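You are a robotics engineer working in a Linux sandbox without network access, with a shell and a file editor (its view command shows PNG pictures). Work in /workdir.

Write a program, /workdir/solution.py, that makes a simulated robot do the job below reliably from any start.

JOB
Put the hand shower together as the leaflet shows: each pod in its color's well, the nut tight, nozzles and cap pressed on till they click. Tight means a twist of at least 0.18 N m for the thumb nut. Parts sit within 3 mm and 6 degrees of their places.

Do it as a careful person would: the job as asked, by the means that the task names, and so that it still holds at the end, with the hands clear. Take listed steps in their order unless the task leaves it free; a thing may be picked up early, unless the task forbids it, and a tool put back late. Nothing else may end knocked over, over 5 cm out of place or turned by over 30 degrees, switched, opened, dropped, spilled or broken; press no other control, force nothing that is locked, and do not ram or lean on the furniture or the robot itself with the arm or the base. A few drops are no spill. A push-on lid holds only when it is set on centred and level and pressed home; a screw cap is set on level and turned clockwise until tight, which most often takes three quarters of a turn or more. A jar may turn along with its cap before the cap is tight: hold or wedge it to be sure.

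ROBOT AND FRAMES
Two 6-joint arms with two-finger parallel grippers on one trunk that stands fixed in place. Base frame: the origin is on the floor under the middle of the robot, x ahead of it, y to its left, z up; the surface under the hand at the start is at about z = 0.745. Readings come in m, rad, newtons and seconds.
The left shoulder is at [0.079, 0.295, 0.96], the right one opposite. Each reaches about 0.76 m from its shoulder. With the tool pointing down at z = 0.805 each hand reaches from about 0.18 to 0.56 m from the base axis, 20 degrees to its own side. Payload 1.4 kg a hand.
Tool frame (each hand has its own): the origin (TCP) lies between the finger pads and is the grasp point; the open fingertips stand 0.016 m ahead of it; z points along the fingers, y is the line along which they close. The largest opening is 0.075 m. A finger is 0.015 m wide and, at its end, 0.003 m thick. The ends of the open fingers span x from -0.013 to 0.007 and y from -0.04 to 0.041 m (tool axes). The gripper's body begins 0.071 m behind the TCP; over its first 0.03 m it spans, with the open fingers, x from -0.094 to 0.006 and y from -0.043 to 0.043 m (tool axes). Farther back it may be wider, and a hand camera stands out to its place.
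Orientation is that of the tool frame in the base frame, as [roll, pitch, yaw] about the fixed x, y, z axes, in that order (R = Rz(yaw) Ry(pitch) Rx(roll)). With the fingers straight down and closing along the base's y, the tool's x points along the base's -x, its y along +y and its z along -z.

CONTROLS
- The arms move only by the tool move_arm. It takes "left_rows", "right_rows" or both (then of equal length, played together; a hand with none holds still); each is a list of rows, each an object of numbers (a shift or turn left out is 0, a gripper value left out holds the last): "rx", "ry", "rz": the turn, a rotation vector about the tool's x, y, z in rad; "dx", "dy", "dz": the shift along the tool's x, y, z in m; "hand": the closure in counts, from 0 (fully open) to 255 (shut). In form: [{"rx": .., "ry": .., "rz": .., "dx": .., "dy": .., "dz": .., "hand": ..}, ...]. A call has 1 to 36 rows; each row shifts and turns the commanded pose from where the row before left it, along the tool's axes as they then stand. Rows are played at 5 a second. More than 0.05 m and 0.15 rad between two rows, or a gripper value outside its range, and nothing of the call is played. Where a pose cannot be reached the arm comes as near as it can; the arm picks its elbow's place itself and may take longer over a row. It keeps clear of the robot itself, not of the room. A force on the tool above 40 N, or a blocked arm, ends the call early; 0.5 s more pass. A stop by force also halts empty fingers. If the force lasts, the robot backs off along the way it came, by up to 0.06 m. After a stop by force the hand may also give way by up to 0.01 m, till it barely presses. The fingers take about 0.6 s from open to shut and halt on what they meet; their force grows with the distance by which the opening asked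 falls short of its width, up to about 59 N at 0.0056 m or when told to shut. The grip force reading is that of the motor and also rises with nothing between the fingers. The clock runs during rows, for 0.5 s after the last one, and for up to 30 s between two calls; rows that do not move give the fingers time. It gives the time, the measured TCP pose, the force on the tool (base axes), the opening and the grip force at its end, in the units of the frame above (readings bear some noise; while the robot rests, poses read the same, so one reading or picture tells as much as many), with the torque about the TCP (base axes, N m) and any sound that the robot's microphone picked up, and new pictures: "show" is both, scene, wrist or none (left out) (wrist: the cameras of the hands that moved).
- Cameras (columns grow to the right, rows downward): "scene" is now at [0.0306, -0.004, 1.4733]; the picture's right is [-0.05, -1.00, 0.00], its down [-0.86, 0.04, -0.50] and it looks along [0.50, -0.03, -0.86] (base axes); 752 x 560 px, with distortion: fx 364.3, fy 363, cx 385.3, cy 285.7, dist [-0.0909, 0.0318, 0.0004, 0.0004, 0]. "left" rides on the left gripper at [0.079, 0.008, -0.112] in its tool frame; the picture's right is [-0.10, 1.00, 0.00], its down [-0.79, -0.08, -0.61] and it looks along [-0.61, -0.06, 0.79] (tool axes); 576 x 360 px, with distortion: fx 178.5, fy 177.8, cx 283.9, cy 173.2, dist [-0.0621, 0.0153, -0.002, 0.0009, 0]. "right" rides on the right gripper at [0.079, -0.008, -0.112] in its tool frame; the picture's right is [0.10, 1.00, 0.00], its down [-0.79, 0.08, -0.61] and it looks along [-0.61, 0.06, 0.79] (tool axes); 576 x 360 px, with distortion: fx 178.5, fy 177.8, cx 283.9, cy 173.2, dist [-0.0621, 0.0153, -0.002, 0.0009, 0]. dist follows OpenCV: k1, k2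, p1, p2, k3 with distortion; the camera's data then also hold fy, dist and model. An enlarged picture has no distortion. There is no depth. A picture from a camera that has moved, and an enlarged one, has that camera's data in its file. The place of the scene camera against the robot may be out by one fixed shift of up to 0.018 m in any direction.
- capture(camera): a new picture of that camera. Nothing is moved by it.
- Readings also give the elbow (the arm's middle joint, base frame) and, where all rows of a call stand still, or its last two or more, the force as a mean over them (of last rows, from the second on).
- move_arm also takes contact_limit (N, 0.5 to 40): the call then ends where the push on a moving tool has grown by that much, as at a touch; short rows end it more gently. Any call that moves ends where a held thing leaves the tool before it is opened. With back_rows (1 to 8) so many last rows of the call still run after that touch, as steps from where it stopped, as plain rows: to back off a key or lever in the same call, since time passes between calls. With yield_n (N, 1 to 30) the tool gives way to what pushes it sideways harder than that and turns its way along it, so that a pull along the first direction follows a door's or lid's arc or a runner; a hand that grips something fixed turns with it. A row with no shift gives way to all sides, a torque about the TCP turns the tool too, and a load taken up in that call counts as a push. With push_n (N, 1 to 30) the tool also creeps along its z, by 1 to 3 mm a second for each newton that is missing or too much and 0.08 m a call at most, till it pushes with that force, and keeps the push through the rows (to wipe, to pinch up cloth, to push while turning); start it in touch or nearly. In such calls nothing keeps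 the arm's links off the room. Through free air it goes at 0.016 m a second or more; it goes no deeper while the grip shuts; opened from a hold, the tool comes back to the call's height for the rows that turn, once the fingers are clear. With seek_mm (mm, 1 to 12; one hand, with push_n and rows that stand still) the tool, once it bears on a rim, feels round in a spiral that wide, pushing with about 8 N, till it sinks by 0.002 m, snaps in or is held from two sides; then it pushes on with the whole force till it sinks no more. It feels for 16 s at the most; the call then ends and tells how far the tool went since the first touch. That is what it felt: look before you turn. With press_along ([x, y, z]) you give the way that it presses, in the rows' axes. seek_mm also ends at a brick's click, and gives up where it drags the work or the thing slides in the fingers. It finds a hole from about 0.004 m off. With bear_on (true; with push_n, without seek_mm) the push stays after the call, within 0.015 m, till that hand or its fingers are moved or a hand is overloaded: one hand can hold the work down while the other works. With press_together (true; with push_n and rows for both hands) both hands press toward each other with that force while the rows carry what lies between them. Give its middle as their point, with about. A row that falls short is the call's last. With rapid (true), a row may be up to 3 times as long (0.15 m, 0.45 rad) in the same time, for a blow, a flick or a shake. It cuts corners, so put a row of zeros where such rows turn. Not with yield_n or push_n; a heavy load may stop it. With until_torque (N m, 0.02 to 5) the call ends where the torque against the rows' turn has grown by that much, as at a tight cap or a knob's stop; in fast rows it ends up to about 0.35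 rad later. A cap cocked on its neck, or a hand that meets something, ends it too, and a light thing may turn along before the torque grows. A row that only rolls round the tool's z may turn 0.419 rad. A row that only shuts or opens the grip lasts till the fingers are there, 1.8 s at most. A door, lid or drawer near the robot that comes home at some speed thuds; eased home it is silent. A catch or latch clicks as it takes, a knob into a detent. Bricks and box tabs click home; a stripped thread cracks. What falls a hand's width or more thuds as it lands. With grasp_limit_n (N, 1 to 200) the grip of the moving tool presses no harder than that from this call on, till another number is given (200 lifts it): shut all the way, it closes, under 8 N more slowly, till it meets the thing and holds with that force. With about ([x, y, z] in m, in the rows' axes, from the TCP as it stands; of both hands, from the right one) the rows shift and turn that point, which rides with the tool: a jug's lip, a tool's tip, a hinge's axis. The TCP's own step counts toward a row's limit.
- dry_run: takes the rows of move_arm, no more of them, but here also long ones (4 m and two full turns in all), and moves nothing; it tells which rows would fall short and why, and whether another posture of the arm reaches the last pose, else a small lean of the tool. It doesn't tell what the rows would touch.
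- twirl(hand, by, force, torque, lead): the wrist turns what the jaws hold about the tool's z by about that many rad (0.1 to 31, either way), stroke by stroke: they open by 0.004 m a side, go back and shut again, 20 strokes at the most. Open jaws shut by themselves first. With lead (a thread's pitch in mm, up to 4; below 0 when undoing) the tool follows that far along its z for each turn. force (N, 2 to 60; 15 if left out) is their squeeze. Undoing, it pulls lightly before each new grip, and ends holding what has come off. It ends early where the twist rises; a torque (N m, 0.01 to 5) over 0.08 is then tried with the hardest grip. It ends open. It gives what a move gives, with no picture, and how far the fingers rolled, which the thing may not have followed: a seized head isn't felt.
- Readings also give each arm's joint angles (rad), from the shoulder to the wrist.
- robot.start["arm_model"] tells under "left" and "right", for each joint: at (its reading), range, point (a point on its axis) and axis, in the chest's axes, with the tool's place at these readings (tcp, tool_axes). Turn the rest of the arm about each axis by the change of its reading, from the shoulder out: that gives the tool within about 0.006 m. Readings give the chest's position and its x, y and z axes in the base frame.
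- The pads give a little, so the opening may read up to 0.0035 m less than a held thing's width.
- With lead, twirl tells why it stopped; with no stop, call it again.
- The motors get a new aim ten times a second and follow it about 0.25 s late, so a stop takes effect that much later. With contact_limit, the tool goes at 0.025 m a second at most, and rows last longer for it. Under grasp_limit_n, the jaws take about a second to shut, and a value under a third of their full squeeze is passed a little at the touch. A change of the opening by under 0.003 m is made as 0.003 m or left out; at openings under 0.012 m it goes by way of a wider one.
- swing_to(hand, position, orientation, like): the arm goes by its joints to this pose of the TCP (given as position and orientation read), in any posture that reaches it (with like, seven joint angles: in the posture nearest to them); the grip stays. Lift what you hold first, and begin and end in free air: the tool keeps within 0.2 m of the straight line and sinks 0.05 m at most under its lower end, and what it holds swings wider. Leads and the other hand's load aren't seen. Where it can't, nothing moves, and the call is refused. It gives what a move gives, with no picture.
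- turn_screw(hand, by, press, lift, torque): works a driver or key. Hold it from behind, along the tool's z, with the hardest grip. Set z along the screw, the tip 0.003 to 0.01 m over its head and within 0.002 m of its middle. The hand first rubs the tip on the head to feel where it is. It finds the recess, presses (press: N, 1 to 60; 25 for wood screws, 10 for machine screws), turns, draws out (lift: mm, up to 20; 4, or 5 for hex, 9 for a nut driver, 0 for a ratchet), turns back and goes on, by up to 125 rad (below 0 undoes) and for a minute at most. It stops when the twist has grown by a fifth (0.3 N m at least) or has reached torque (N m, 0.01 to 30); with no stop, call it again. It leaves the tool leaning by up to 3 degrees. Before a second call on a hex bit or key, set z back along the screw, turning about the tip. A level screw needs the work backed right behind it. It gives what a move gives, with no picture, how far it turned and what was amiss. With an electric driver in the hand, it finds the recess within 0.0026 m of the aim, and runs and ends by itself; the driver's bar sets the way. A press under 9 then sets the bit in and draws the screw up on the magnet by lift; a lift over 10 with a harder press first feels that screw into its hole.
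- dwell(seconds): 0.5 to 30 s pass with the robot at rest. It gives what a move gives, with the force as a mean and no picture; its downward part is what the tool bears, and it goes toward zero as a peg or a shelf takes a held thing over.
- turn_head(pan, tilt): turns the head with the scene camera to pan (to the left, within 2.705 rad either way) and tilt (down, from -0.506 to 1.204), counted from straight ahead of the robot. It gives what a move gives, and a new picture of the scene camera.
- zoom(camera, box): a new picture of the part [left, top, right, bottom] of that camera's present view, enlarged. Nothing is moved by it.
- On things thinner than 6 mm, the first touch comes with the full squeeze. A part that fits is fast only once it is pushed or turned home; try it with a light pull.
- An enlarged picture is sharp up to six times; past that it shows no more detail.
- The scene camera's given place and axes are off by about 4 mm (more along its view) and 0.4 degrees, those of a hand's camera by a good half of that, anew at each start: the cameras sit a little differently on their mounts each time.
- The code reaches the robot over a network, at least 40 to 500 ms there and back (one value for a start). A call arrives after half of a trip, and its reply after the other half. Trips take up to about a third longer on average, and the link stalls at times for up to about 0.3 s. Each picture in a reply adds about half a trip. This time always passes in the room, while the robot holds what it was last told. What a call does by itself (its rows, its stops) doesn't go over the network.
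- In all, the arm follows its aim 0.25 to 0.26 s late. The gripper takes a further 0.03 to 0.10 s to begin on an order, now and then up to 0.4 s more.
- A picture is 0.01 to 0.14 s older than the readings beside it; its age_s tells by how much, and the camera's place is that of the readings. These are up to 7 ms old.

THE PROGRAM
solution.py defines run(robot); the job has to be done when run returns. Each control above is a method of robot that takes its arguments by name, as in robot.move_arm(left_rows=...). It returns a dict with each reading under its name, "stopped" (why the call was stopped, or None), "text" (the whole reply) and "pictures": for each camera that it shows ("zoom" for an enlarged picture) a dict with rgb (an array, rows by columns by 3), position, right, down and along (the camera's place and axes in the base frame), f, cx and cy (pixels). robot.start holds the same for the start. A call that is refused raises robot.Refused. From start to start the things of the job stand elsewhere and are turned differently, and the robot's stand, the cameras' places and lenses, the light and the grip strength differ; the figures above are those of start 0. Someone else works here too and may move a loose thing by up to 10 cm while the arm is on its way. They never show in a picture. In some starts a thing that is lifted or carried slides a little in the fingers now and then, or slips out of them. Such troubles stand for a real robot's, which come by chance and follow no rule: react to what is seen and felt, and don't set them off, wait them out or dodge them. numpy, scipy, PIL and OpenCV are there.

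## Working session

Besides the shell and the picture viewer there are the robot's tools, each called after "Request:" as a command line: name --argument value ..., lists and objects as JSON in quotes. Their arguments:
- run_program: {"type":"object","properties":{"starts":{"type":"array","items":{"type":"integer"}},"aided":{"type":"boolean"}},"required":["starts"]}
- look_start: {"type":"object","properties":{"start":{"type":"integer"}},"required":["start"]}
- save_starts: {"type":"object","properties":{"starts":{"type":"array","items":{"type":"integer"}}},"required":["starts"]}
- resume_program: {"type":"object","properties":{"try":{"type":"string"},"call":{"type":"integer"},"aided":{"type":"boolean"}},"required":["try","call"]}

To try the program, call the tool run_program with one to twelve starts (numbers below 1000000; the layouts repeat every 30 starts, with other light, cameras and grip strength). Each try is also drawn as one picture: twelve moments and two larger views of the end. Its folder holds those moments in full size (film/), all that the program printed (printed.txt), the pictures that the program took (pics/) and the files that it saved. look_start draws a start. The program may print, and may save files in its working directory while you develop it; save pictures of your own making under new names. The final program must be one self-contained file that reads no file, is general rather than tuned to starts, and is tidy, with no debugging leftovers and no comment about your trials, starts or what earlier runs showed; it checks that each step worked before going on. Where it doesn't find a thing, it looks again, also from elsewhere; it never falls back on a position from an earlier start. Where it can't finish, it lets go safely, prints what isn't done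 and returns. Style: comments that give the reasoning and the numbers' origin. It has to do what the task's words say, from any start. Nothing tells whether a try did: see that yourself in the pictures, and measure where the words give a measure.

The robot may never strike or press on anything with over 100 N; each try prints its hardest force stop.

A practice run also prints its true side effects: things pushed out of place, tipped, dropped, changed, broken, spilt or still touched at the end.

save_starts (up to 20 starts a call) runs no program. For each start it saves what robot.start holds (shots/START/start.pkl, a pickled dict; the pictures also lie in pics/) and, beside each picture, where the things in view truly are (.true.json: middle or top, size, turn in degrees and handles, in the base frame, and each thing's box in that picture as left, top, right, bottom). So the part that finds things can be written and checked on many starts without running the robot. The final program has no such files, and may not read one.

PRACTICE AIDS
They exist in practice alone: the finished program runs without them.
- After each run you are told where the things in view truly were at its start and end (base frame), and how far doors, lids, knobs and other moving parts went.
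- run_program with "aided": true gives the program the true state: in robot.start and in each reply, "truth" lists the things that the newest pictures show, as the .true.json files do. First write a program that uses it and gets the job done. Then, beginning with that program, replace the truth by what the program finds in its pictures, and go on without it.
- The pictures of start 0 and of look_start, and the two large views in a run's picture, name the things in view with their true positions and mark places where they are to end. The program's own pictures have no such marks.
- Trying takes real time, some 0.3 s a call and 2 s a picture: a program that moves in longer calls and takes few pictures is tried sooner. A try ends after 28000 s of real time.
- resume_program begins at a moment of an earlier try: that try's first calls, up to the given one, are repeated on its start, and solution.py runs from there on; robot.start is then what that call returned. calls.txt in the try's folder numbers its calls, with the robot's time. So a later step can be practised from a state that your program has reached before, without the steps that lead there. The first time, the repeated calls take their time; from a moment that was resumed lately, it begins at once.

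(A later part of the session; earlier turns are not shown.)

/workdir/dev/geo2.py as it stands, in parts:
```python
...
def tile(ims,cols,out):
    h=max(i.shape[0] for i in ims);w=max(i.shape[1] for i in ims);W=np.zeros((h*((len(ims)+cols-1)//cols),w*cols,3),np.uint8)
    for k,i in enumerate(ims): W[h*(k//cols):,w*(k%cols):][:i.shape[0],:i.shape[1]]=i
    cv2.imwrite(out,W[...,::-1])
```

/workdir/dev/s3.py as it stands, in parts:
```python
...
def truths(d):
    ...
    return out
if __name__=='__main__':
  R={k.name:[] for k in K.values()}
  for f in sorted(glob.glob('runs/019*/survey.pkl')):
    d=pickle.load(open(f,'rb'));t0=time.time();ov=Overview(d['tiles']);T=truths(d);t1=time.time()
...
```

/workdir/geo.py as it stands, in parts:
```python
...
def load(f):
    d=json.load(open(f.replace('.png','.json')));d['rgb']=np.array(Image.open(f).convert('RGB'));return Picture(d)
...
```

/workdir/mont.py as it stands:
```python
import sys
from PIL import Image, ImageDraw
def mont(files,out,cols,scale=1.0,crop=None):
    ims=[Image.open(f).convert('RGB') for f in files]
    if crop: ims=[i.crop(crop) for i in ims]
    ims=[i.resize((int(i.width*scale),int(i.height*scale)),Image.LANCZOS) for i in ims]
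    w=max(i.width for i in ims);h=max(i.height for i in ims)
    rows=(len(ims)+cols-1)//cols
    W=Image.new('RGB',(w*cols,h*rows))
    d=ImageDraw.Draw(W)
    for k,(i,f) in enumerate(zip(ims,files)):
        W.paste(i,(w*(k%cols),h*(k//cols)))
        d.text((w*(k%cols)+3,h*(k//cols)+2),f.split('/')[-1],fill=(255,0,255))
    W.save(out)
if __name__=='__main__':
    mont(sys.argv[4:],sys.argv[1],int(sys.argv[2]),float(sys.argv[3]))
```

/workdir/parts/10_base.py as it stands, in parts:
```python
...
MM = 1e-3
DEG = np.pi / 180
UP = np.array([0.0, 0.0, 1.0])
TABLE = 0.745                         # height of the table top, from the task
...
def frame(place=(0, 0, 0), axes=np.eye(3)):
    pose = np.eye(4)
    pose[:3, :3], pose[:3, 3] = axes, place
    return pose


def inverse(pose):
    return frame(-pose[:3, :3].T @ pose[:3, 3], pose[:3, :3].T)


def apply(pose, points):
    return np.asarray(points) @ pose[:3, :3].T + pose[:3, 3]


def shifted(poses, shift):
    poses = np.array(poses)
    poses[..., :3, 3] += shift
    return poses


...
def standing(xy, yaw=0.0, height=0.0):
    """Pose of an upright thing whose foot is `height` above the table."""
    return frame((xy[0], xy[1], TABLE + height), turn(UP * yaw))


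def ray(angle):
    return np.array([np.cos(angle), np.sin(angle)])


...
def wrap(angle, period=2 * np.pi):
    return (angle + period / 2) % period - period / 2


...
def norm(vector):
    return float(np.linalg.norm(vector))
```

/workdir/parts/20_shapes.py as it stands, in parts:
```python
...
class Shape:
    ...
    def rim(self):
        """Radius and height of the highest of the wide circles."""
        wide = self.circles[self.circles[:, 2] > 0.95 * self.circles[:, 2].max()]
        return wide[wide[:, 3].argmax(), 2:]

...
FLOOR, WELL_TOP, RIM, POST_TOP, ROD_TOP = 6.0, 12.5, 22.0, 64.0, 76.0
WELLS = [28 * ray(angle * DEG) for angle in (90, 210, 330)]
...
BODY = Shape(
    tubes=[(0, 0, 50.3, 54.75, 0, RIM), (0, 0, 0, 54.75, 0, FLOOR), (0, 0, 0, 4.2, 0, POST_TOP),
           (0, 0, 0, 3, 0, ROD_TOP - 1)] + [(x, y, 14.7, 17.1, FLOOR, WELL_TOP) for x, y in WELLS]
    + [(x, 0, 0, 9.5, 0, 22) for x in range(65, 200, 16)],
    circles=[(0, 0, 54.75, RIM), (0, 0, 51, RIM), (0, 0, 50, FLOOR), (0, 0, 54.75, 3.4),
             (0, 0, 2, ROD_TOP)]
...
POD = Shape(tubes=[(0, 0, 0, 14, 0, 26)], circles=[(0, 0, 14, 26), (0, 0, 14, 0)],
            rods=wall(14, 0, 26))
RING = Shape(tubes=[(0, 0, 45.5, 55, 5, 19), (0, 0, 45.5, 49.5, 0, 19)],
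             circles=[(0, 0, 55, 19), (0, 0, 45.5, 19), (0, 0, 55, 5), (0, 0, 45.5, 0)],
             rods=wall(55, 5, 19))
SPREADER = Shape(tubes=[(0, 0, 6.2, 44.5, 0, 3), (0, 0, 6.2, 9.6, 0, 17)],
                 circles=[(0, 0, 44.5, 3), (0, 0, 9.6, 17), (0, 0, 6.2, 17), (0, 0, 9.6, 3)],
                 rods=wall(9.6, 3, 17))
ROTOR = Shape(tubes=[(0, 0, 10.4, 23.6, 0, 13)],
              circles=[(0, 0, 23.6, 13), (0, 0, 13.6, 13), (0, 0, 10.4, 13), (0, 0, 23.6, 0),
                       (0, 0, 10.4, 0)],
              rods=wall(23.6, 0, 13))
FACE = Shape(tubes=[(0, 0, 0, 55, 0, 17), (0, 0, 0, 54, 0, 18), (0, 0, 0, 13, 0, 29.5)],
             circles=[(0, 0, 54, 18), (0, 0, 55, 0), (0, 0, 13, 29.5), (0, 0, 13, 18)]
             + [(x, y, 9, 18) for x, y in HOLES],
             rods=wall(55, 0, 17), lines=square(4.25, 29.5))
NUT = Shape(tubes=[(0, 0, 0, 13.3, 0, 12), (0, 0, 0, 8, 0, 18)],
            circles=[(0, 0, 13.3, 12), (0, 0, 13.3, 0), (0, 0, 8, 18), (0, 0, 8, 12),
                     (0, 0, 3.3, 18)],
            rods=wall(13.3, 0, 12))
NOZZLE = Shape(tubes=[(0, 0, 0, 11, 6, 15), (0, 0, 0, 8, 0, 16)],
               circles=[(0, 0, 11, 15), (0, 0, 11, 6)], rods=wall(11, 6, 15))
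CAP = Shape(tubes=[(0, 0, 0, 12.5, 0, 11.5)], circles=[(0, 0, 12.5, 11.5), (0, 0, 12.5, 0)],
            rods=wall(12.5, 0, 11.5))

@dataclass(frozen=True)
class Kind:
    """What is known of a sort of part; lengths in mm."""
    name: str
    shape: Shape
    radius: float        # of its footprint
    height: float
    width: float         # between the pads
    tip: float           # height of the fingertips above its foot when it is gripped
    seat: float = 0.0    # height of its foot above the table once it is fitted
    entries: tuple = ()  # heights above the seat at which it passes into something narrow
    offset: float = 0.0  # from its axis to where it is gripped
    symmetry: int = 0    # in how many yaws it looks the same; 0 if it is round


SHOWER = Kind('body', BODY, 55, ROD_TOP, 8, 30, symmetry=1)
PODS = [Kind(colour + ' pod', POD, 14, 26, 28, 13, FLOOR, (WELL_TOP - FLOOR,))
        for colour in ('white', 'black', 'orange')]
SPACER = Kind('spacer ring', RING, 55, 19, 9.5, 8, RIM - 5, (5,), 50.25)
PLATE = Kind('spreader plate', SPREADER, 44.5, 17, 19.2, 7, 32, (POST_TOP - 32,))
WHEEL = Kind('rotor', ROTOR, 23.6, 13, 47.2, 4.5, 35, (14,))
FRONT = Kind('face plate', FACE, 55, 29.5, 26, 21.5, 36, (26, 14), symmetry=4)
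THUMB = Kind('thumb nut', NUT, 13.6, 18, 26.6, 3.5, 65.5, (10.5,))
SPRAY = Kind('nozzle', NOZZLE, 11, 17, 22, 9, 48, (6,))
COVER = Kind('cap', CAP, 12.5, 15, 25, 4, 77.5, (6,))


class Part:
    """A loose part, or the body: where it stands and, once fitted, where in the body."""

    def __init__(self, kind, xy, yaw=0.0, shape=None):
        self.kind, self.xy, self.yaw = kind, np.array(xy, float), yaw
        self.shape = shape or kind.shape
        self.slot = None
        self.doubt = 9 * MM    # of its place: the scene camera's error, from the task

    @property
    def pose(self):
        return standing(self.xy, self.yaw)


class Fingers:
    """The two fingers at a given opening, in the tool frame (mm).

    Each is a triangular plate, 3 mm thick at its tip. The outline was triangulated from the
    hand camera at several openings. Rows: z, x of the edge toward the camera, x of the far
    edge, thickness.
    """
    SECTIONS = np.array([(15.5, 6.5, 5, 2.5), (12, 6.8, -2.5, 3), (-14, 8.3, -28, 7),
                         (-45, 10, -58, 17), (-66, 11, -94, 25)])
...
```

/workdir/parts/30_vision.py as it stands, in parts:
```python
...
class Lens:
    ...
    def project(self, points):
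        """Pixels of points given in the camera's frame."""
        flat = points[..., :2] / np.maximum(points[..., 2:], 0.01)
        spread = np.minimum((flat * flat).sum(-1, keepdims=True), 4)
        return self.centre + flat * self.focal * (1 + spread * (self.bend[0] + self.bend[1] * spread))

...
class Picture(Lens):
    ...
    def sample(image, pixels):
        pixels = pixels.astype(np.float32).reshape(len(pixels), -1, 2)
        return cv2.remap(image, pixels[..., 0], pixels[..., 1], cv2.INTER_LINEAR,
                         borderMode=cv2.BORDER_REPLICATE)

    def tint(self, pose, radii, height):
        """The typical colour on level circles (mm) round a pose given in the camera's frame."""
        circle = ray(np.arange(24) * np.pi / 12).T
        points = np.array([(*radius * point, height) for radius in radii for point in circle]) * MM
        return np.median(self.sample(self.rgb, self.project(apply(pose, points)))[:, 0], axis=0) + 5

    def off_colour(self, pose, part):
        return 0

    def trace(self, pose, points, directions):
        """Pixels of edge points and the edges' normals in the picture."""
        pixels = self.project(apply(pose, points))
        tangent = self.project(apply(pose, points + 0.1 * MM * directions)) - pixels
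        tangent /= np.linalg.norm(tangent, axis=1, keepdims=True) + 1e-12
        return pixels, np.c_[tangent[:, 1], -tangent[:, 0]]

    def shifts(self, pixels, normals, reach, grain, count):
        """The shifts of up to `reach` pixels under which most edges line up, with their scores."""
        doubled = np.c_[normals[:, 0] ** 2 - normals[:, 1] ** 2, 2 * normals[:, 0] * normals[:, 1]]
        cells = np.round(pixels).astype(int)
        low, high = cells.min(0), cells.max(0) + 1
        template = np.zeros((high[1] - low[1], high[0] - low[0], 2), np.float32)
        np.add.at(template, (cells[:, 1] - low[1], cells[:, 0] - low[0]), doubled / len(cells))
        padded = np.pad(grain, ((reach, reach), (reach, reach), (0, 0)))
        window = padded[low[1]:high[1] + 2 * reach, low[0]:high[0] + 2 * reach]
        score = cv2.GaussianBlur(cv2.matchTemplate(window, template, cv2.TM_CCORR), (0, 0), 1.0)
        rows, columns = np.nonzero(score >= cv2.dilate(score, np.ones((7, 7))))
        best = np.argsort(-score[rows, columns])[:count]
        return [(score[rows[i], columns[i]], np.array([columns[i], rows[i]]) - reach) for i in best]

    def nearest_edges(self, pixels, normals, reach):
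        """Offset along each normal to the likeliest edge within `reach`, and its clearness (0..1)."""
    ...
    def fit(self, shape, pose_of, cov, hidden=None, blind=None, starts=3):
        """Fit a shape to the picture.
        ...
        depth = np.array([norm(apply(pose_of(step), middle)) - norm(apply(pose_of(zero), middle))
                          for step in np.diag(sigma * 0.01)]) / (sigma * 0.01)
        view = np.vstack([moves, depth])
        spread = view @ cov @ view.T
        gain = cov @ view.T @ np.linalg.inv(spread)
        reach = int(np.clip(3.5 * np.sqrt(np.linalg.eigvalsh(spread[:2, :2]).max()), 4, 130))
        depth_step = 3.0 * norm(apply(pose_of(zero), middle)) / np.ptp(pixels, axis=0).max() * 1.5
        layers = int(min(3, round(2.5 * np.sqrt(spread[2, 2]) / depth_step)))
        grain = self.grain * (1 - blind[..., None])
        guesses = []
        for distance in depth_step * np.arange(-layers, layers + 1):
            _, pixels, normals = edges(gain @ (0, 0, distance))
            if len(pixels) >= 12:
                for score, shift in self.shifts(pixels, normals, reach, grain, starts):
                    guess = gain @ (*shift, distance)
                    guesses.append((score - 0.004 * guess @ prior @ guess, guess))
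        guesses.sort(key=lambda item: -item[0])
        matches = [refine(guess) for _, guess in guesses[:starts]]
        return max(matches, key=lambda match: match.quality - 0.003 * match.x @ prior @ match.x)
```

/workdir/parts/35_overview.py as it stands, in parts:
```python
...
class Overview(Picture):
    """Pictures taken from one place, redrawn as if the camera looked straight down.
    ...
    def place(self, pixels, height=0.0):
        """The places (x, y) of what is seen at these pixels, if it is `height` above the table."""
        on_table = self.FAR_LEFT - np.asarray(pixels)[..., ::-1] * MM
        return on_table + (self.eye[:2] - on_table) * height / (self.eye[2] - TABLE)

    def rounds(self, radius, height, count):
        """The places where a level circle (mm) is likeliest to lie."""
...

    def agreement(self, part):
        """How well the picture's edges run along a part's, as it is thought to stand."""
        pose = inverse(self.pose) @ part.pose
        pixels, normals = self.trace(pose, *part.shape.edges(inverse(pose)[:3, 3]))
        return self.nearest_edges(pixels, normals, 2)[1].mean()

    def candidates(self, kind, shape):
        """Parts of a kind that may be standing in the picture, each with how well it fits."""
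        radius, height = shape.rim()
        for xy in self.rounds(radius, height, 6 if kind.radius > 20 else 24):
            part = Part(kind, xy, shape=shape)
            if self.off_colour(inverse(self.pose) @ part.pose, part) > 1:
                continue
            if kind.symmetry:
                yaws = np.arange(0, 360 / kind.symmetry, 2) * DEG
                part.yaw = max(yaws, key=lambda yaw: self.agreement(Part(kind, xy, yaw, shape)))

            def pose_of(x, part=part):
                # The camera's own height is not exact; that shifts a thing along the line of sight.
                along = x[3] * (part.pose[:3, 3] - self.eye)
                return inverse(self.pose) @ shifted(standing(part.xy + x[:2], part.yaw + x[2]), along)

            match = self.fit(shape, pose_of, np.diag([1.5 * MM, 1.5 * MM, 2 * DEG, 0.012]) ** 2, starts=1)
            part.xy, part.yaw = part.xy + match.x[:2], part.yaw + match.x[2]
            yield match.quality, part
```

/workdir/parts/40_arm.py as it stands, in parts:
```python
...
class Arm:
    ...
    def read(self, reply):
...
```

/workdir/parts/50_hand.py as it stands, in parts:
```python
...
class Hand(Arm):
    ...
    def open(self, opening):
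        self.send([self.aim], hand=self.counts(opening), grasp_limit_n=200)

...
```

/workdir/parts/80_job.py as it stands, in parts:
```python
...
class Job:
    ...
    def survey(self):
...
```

```bash
cd /workdir; python3 - <<'E'
p='/workdir/parts/20_shapes.py';s=open(p).read()
a=s.index('@dataclass(frozen=True)\nclass Kind');b=s.index('class Fingers')
s=s[:a]+'''@dataclass(frozen=True)
class Kind:
    """What is known of a sort of part; lengths in mm."""
    name: str
    shape: Shape
    colour: tuple        # of its top, as red, green and blue over those of the table beside it
    radius: float        # of its footprint
    height: float
    width: float         # between the pads
    tip: float           # height of the fingertips above its foot when it is gripped
    seat: float = 0.0    # height of its foot above the table once it is fitted
    entries: tuple = ()  # heights above the seat at which it passes into something narrow
    offset: float = 0.0  # from its axis to where it is gripped
    symmetry: int = 0    # in how many yaws it looks the same; 0 if it is round
    clicks: bool = False


WHITE, BLACK, CHROME = (1.45,) * 3, (0.42,) * 3, (0.78,) * 3
ORANGE, BLUE, YELLOW = (1.4, 0.87, 0.5), (0.38, 0.58, 1.05), (1.45, 1.3, 0.57)
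RED, TEAL = (0.9, 0.33, 0.3), (0.41, 1.02, 1.0)

SHOWER = Kind('body', BODY, CHROME, 55, ROD_TOP, 8, 30, symmetry=1)
PODS = [Kind(name, POD, colour, 14, 26, 28, 13, FLOOR, (WELL_TOP - FLOOR,))
        for name, colour in (('white pod', WHITE), ('black pod', BLACK), ('orange pod', ORANGE))]
SPACER = Kind('spacer ring', RING, BLUE, 55, 19, 9.5, 8, RIM - 5, (5,), offset=50.25)
PLATE = Kind('spreader plate', SPREADER, YELLOW, 44.5, 17, 19.2, 7, 32, (POST_TOP - 32,))
WHEEL = Kind('rotor', ROTOR, RED, 23.6, 13, 47.2, 4.5, 35, (14,))
FRONT = Kind('face plate', FACE, CHROME, 55, 29.5, 26, 21.5, 36, (26, 14), symmetry=4)
THUMB = Kind('thumb nut', NUT, BLACK, 13.6, 18, 26.6, 3.5, 65.5, (10.5,))
SPRAY = Kind('nozzle', NOZZLE, TEAL, 11, 17, 22, 9, 48, (6,), clicks=True)
COVER = Kind('cap', CAP, WHITE, 12.5, 15, 25, 4, 77.5, (6,), clicks=True)
ORDER = [*PODS, SPACER, PLATE, WHEEL, FRONT, THUMB, *[SPRAY] * 4, COVER]     # as on the leaflet


class Part:
    """A loose part, or the body with all that is fitted to it: where it stands."""

    def __init__(self, kind, xy, yaw=0.0, shape=None):
        self.kind, self.xy, self.yaw = kind, np.array(xy, float), yaw
        self.shape = shape or kind.shape
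        self.doubt = 5 * MM      # of its place

    @property
    def pose(self):
        return standing(self.xy, self.yaw)

    def tubes(self):
        """Its solids as upright tubes: x, y, inner and outer radius, top (m, base frame)."""
        tubes = self.shape.tubes * MM
        tops = apply(self.pose, tubes[:, [0, 1, 5]])
        return np.c_[tops[:, :2], tubes[:, 2:4], tops[:, 2]]


'''+s[b:]
open(p,'w').write(s)

p='/workdir/parts/30_vision.py';s=open(p).read()
a=s.index('    def tint(');b=s.index('    def trace(')
s=s[:a]+'''    def tint(self, pose, radii, height):
        """The typical colour on level circles (mm) round a pose given in the camera's frame."""
        circle = ray(np.arange(24) * np.pi / 12).T
        points = np.array([(*radius * point, height) for radius in radii for point in circle]) * MM
        return np.median(self.sample(self.rgb, self.project(apply(pose, points)))[:, 0], axis=0) + 5

    def has_colour(self, pose, kind):
        """Whether a part's top has its kind's colour; the table beside it takes out the light's."""
        radius, height = kind.shape.rim()
        seen = (self.tint(pose, (radius - 3, radius - 1.5), height)
                / self.tint(pose, (radius + 16, radius + 22), height / 2))
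        due = np.array(kind.colour)
        hue_miss = norm(seen / seen.mean() - due / due.mean())
        # Glare pales a colour by up to a half, and shade or glare changes its brightness as much.
        return (hue_miss < 0.15 + 0.5 * norm(due / due.mean() - 1)
                and abs(np.log(seen.mean() / due.mean())) < np.log(1.65))

'''+s[b:]
s=s.replace('''    def shifts(self, pixels, normals, reach, grain, count):''','''    def shifts(self, pixels, normals, reach, blind, count):''')
s=s.replace('''        padded = np.pad(grain, ((reach, reach), (reach, reach), (0, 0)))
        window = padded[low[1]:high[1] + 2 * reach, low[0]:high[0] + 2 * reach]
''','''        first, last = np.maximum(low - reach, 0), np.minimum(high + reach, self.size)
        part = np.s_[first[1]:last[1], first[0]:last[0]]
        border = np.c_[first - low + reach, high + reach - last]
        window = np.pad(self.grain[part] * (1 - blind[part][..., None]), (*border[::-1], (0, 0)))
''')
s=s.replace('''        grain = self.grain * (1 - blind[..., None])
''','').replace('reach, grain, starts)','reach, blind, starts)')
s=s.rstrip('\n')+'\n\n\n'
open(p,'w').write(s)

p='/workdir/parts/35_overview.py';s=open(p).read()
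a=s.index('    def candidates(')
s=s[:a]+'''    def candidates(self, kind, shape):
        """Parts of a kind that may be standing in the picture, each with how well it fits."""
        to_camera = inverse(self.pose)
        for xy in self.rounds(*shape.rim(), 6 if kind.radius > 20 else 40):
            part = Part(kind, xy, shape=shape)
            if kind is not SHOWER and not self.has_colour(to_camera @ part.pose, kind):
                continue
            if kind.symmetry:
                yaws = np.arange(0, 360 / kind.symmetry, 2.5) * DEG
                part.yaw = max(yaws, key=lambda yaw: self.agreement(Part(kind, xy, yaw, shape)))

            def pose_of(x, part=part):
                # The camera's height is not exact either: things seem nearer or farther than they are.
                farther = x[3] * (part.pose[:3, 3] - self.eye)
                return to_camera @ shifted(standing(part.xy + x[:2], part.yaw + x[2]), farther)

            match = self.fit(shape, pose_of, np.diag([1.5 * MM, 1.5 * MM, 2 * DEG, 0.012]) ** 2, starts=1)
            part.xy, part.yaw = part.xy + match.x[:2], part.yaw + match.x[2]
            if match.quality > 0.36:
                yield match.quality, part

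    def find(self, kinds, body_shape):
        """The body and parts of these kinds; of two that claim one place the better fit wins."""
        wanted, found = [SHOWER, *kinds], []
        claims = [claim for kind in dict.fromkeys(wanted)
                  for claim in self.candidates(kind, body_shape if kind is SHOWER else kind.shape)]
        # Large parts go first, because small circles are found on them too.
        for _, part in sorted(claims, key=lambda claim: (claim[1].kind.radius < 20, -claim[0])):
            if part.kind in wanted and all(norm(part.xy - other.xy) / MM > other.kind.radius + 4
                                           for other in found):
                wanted.remove(part.kind)
                found.append(part)
        return found

    def ground(self, parts):
        """A map of the distance to the table's edge, and tubes for the unknown things on it."""
        def disc(radius):
            return cv2.getStructuringElement(cv2.MORPH_ELLIPSE, (2 * radius + 1,) * 2)

        # Bare table is smooth: soft shadows and grain stay under 2 % from pixel to pixel.
        sharp, soft = (cv2.GaussianBlur(self.rgb, (0, 0), blur) + 20 for blur in (1.2, 3))
        rough = (np.abs(sharp / soft - 1).max(2) > 0.02).astype(np.uint8)
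        count, patch = cv2.connectedComponents(1 - cv2.dilate(rough, disc(3)))
        places = self.place(np.dstack(np.meshgrid(*map(np.arange, self.size))))
        ahead = (np.abs(places - (0.48, 0)) < (0.1, 0.3)).all(2)
        table = np.bincount(patch[ahead], minlength=count) > 3000
        table[0] = False
        bare = cv2.dilate(table[patch].astype(np.uint8), disc(6))
        top = cv2.fillConvexPoly(np.zeros_like(bare), cv2.convexHull(cv2.findNonZero(bare)), 1)
        unknown = top * (1 - bare)
        for part in parts:
            for x, y, _, radius, height in part.tubes():
                skin = [(*(x, y) + (radius + 12 * MM) * ray(angle), z)
                        for angle in np.arange(12) * np.pi / 6 for z in (TABLE, height)]
                outline = self.project(apply(inverse(self.pose), skin)).astype(np.int32)
                cv2.fillConvexPoly(unknown, cv2.convexHull(outline), 0)
        depth = cv2.distanceTransform(cv2.morphologyEx(unknown, cv2.MORPH_OPEN, disc(8)), cv2.DIST_L2, 5)
        # Their heights are not seen. They are taken to rise as steeply as the leaflet, to its height.
        cells = np.s_[::16, ::16]
        inside = depth[cells] > 3
        tops = TABLE + np.minimum(0.04 + 2.5 * depth[cells][inside] * MM, 0.27)
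        others = np.c_[places[cells][inside], np.tile((0, 10 * MM), (len(tops), 1)), tops]
        return cv2.distanceTransform(top, cv2.DIST_L2, 5) * MM, others

    def well_colours(self, body):
        """The kind of pod that belongs in each of the body's wells."""
        poses = [inverse(self.pose) @ body.pose @ frame((*well * MM, 0)) for well in WELLS]
        seen = np.log([self.tint(pose, (15.8, 16.4), WELL_TOP) for pose in poses])
        return min(itertools.permutations(PODS),
                   key=lambda pods: np.var(seen - np.log([pod.colour for pod in pods]), axis=0).sum())


'''
open(p,'w').write(s)
E
cat > dev/s4.py <<'E'
exec(open('dev/s3.py').read().split("if __name__")[0])
for f in sorted(glob.glob('runs/019*/survey.pkl')):
    d=pickle.load(open(f,'rb'));t0=time.time();ov=Overview(d['tiles']);T=truths(d);F=ov.find(ORDER,BODY);t1=time.time();mg,others=ov.ground(F)
    E=np.array([min((p.xy-t.xy for t in T if t.kind is p.kind),key=norm) for p in F])*1e3
    Y=[wrap(p.yaw-t.yaw,2*np.pi/p.kind.symmetry)/DEG for p in F for t in T if t.kind is p.kind and p.kind.symmetry]
    body=[p for p in F if p.kind is SHOWER][0]
    print(f[14:16],len(F),'%.1f %.1f s'%(t1-t0,time.time()-t1),'offset',np.median(E,0),'scatter %.1f'%np.abs(E-np.median(E,0)).max(),np.array(Y),len(others),[k.name[0] for k in ov.well_colours(body)])
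    im=ov.rgb.astype(np.uint8).copy();im[(mg>0)&(mg<.003)]=(0,255,0)
    for x,y,_,r,z in others: cv2.circle(im,(int((.7-y)*1e3),int((.95-x)*1e3)),10,(255,0,int((z-TABLE)*900)),2)
    for p in F: cv2.circle(im,(int((.7-p.xy[1])*1e3),int((.95-p.xy[0])*1e3)),int(p.kind.radius),(0,255,255),2)
    cv2.imwrite(f'v/ov{f[14:16]}.png',im[...,::-1])
E
./py dev/s4.py;python3 mont.py v/m.png 3 0.42 v/ov{60,61,63,66,67,72,73,77,80,83,85,88}.png
```

```text
60 14 11.0 0.2 s offset [6.21 3.35] scatter 5.0 [0.24 0.29] 559 ['w', 'b', 'o']
61 14 11.3 0.2 s offset [ 9.46 -0.99] scatter 5.0 [-0.59  1.81] 671 ['w', 'b', 'o']
63 14 11.0 0.2 s offset [-0.14  1.43] scatter 1.7 [0.75 0.44] 658 ['w', 'b', 'o']
66 14 10.7 0.2 s offset [-2.76 -0.36] scatter 2.7 [-0.03 -1.13] 577 ['w', 'b', 'o']
67 14 11.1 0.2 s offset [ 2.21 -6.04] scatter 8.8 [0.4  0.55] 475 ['w', 'b', 'o']
72 13 11.6 0.2 s offset [ 6.24 -0.83] scatter 4.4 [-0.27  0.35] 398 ['w', 'b', 'o']
73 14 11.5 0.2 s offset [ 5.1  -7.18] scatter 5.1 [ 0.09 -0.56] 404 ['w', 'b', 'o']
77 14 11.7 0.2 s offset [11.83 -0.03] scatter 7.9 [-0.07  0.41] 564 ['w', 'b', 'o']
80 14 11.4 0.2 s offset [-1.51 -6.79] scatter 2.4 [0.01 0.42] 473 ['w', 'b', 'o']
83 14 11.7 0.2 s offset [ 1.97 -2.92] scatter 5.5 [ 0.32 -0.41] 666 ['w', 'b', 'o']
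85 14 11.4 0.2 s offset [14.11  6.95] scatter 9.8 [ 0.1  -1.02] 524 ['w', 'b', 'o']
88 14 11.2 0.2 s offset [14.47  4.35] scatter 6.3 [-0.48  0.05] 403 ['w', 'b', 'o']
```

View /workdir/v/m.png

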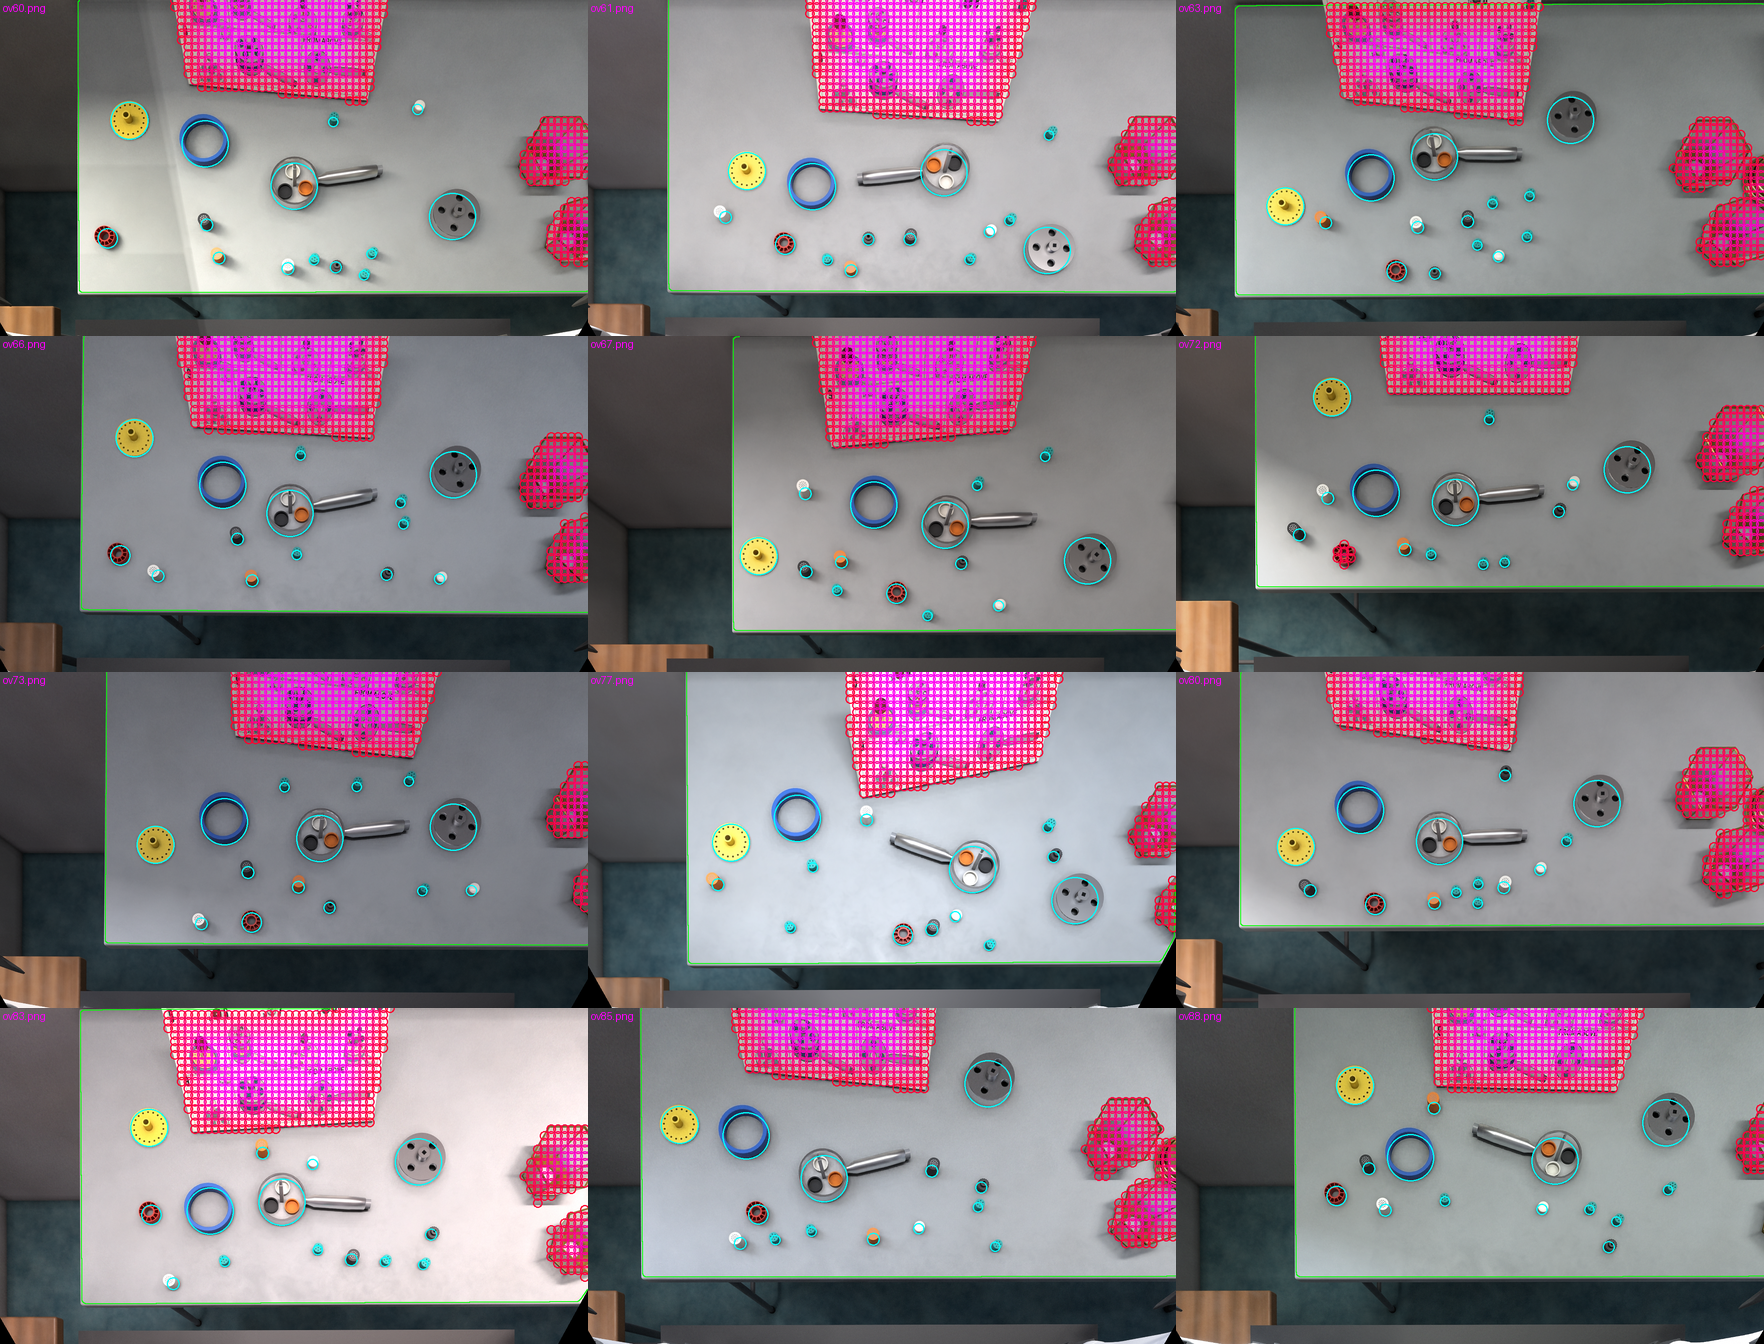

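```bash
cd /workdir; python3 - <<'E'
p='/workdir/parts/30_vision.py';s=open(p).read()
a=s.index("        hue_miss =");b=s.index('    def trace(')
s=s[:a]+'''        vivid = norm(due / due.mean() - 1)
        # Glare pales a colour by up to a half. Brightness varies more; it only tells greys apart.
        return (norm(seen / seen.mean() - due / due.mean()) < 0.15 + 0.5 * vivid
                and abs(np.log(seen.mean() / due.mean())) < 0.55 + vivid)

'''+s[b:]
open(p,'w').write(s)
p='/workdir/parts/35_overview.py';s=open(p).read()
a=s.index("    def agreement(");b=s.index('    def candidates(')
s=s[:a]+'''    def best_yaw(self, part):
        """The yaw at which most of the picture's edges run along a part's."""
        edges = part.shape.edges(UP)

        def agreement(yaw):
            pixels, normals = self.trace(inverse(self.pose) @ standing(part.xy, yaw), *edges)
            return self.nearest_edges(pixels, normals, 2)[1].sum()

        return max(np.arange(0, 360 / part.kind.symmetry, 2.5) * DEG, key=agreement)

'''+s[b:]
s=s.replace('''                yaws = np.arange(0, 360 / kind.symmetry, 2.5) * DEG
                part.yaw = max(yaws, key=lambda yaw: self.agreement(Part(kind, xy, yaw, shape)))
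''','''                part.yaw = self.best_yaw(part)
''')
open(p,'w').write(s)
E
cat > dev/s5.py <<'E'
exec(open('dev/s3.py').read().split("if __name__")[0])
d=pickle.load(open('runs/019_start72/survey.pkl','rb'));ov=Overview(d['tiles'])
xy=ov.rounds(*ROTOR.rim(),6);print(xy[:2]);pose=inverse(ov.pose)@standing(xy[0]);print(ov.tint(pose,(20.6,22.1),13)/ov.tint(pose,(40,46),6))
for f in sorted(glob.glob('runs/019*/survey.pkl')):
    d=pickle.load(open(f,'rb'));ov=Overview(d['hands']);T=truths(d);F=ov.find(ORDER,BODY)
    print(f[14:16],[(p.kind.name[:6],int(1e3*min(norm(p.xy-t.xy) for t in T if t.kind is p.kind))) for p in F])
E
./py dev/s4.py; ./py dev/s5.py; python3 mont.py v/m.png 2 0.5 v/oh{60,61}.png
```

```text
60 14 5.7 0.2 s offset [6.21 3.35] scatter 5.0 [0.24 0.29] 559 ['w', 'b', 'o']
61 14 5.6 0.2 s offset [ 9.46 -0.99] scatter 5.0 [-0.59  1.81] 671 ['w', 'b', 'o']
63 14 5.1 0.2 s offset [-0.14  1.43] scatter 1.7 [0.81 0.44] 658 ['w', 'b', 'o']
66 14 5.5 0.2 s offset [-2.76 -0.36] scatter 2.7 [-0.03 -1.13] 577 ['w', 'b', 'o']
67 14 5.2 0.2 s offset [ 2.21 -6.05] scatter 8.8 [ 0.55 -1.38] 475 ['w', 'b', 'o']
72 14 5.4 0.2 s offset [ 6.05 -0.67] scatter 4.3 [-0.27  0.35] 390 ['w', 'b', 'o']
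73 14 5.7 0.2 s offset [ 5.1  -7.18] scatter 5.1 [ 0.09 -0.56] 404 ['w', 'b', 'o']
77 14 5.4 0.2 s offset [11.83 -0.03] scatter 7.9 [-0.07  1.91] 564 ['w', 'b', 'o']
80 14 5.5 0.2 s offset [-1.51 -6.79] scatter 2.4 [0.1  0.42] 473 ['w', 'b', 'o']
83 14 5.8 0.2 s offset [ 1.97 -2.92] scatter 5.5 [ 0.32 -0.41] 666 ['w', 'b', 'o']
85 14 5.5 0.2 s offset [14.11  6.88] scatter 9.8 [-0.65 -1.02] 524 ['w', 'b', 'o']
88 14 5.5 0.2 s offset [14.47  4.35] scatter 6.3 [-0.48  0.05] 403 ['w', 'b', 'o']
[[0.43 0.3 ]
 [0.42 0.29]]
[0.45 0.09 0.08]
60 [('spread', 20), ('black ', 14), ('orange', 11), ('thumb ', 19), ('nozzle', 17), ('white ', 15), ('nozzle', 21), ('nozzle', 26)]
61 [('spacer', 12), ('spread', 18), ('black ', 15), ('thumb ', 11), ('cap', 29), ('nozzle', 23), ('orange', 10), ('nozzle', 35)]
63 [('spacer', 11), ('black ', 14), ('white ', 10), ('cap', 17), ('nozzle', 14), ('orange', 12), ('thumb ', 10), ('nozzle', 19), ('nozzle', 23), ('nozzle', 26)]
66 [('spacer', 11), ('body', 9), ('spread', 19), ('orange', 4), ('black ', 5), ('cap', 9), ('thumb ', 7), ('nozzle', 5), ('nozzle', 11), ('nozzle', 11)]
67 [('rotor', 18), ('spacer', 4), ('spread', 23), ('black ', 12), ('orange', 5), ('nozzle', 11), ('nozzle', 29), ('white ', 16), ('cap', 50), ('thumb ', 33)]
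72 [('rotor', 7), ('orange', 13), ('nozzle', 16), ('black ', 13), ('nozzle', 21), ('white ', 23), ('nozzle', 24), ('cap', 238)]
73 [('rotor', 34), ('spread', 31), ('black ', 45), ('white ', 25), ('orange', 55), ('thumb ', 60)]
77 [('rotor', 40), ('white ', 5), ('nozzle', 23), ('cap', 64), ('black ', 57), ('nozzle', 101)]
80 [('spread', 6), ('rotor', 2), ('spacer', 8), ('body', 5), ('orange', 2), ('white ', 4), ('cap', 6), ('nozzle', 3), ('nozzle', 4), ('nozzle', 3), ('nozzle', 7)]
83 [('rotor', 16), ('spacer', 16), ('spread', 31), ('nozzle', 14), ('black ', 14), ('orange', 160), ('nozzle', 19), ('cap', 28), ('nozzle', 24), ('nozzle', 11), ('thumb ', 35)]
85 [('rotor', 15), ('spread', 16), ('body', 22), ('orange', 25), ('nozzle', 17), ('nozzle', 15), ('cap', 36), ('white ', 435), ('thumb ', 66)]
88 [('rotor', 11), ('spacer', 11), ('spread', 22), ('white ', 9), ('cap', 7), ('black ', 13), ('nozzle', 9), ('orange', 18), ('thumb ', 4), ('nozzle', 6), ('nozzle', 6)]
```

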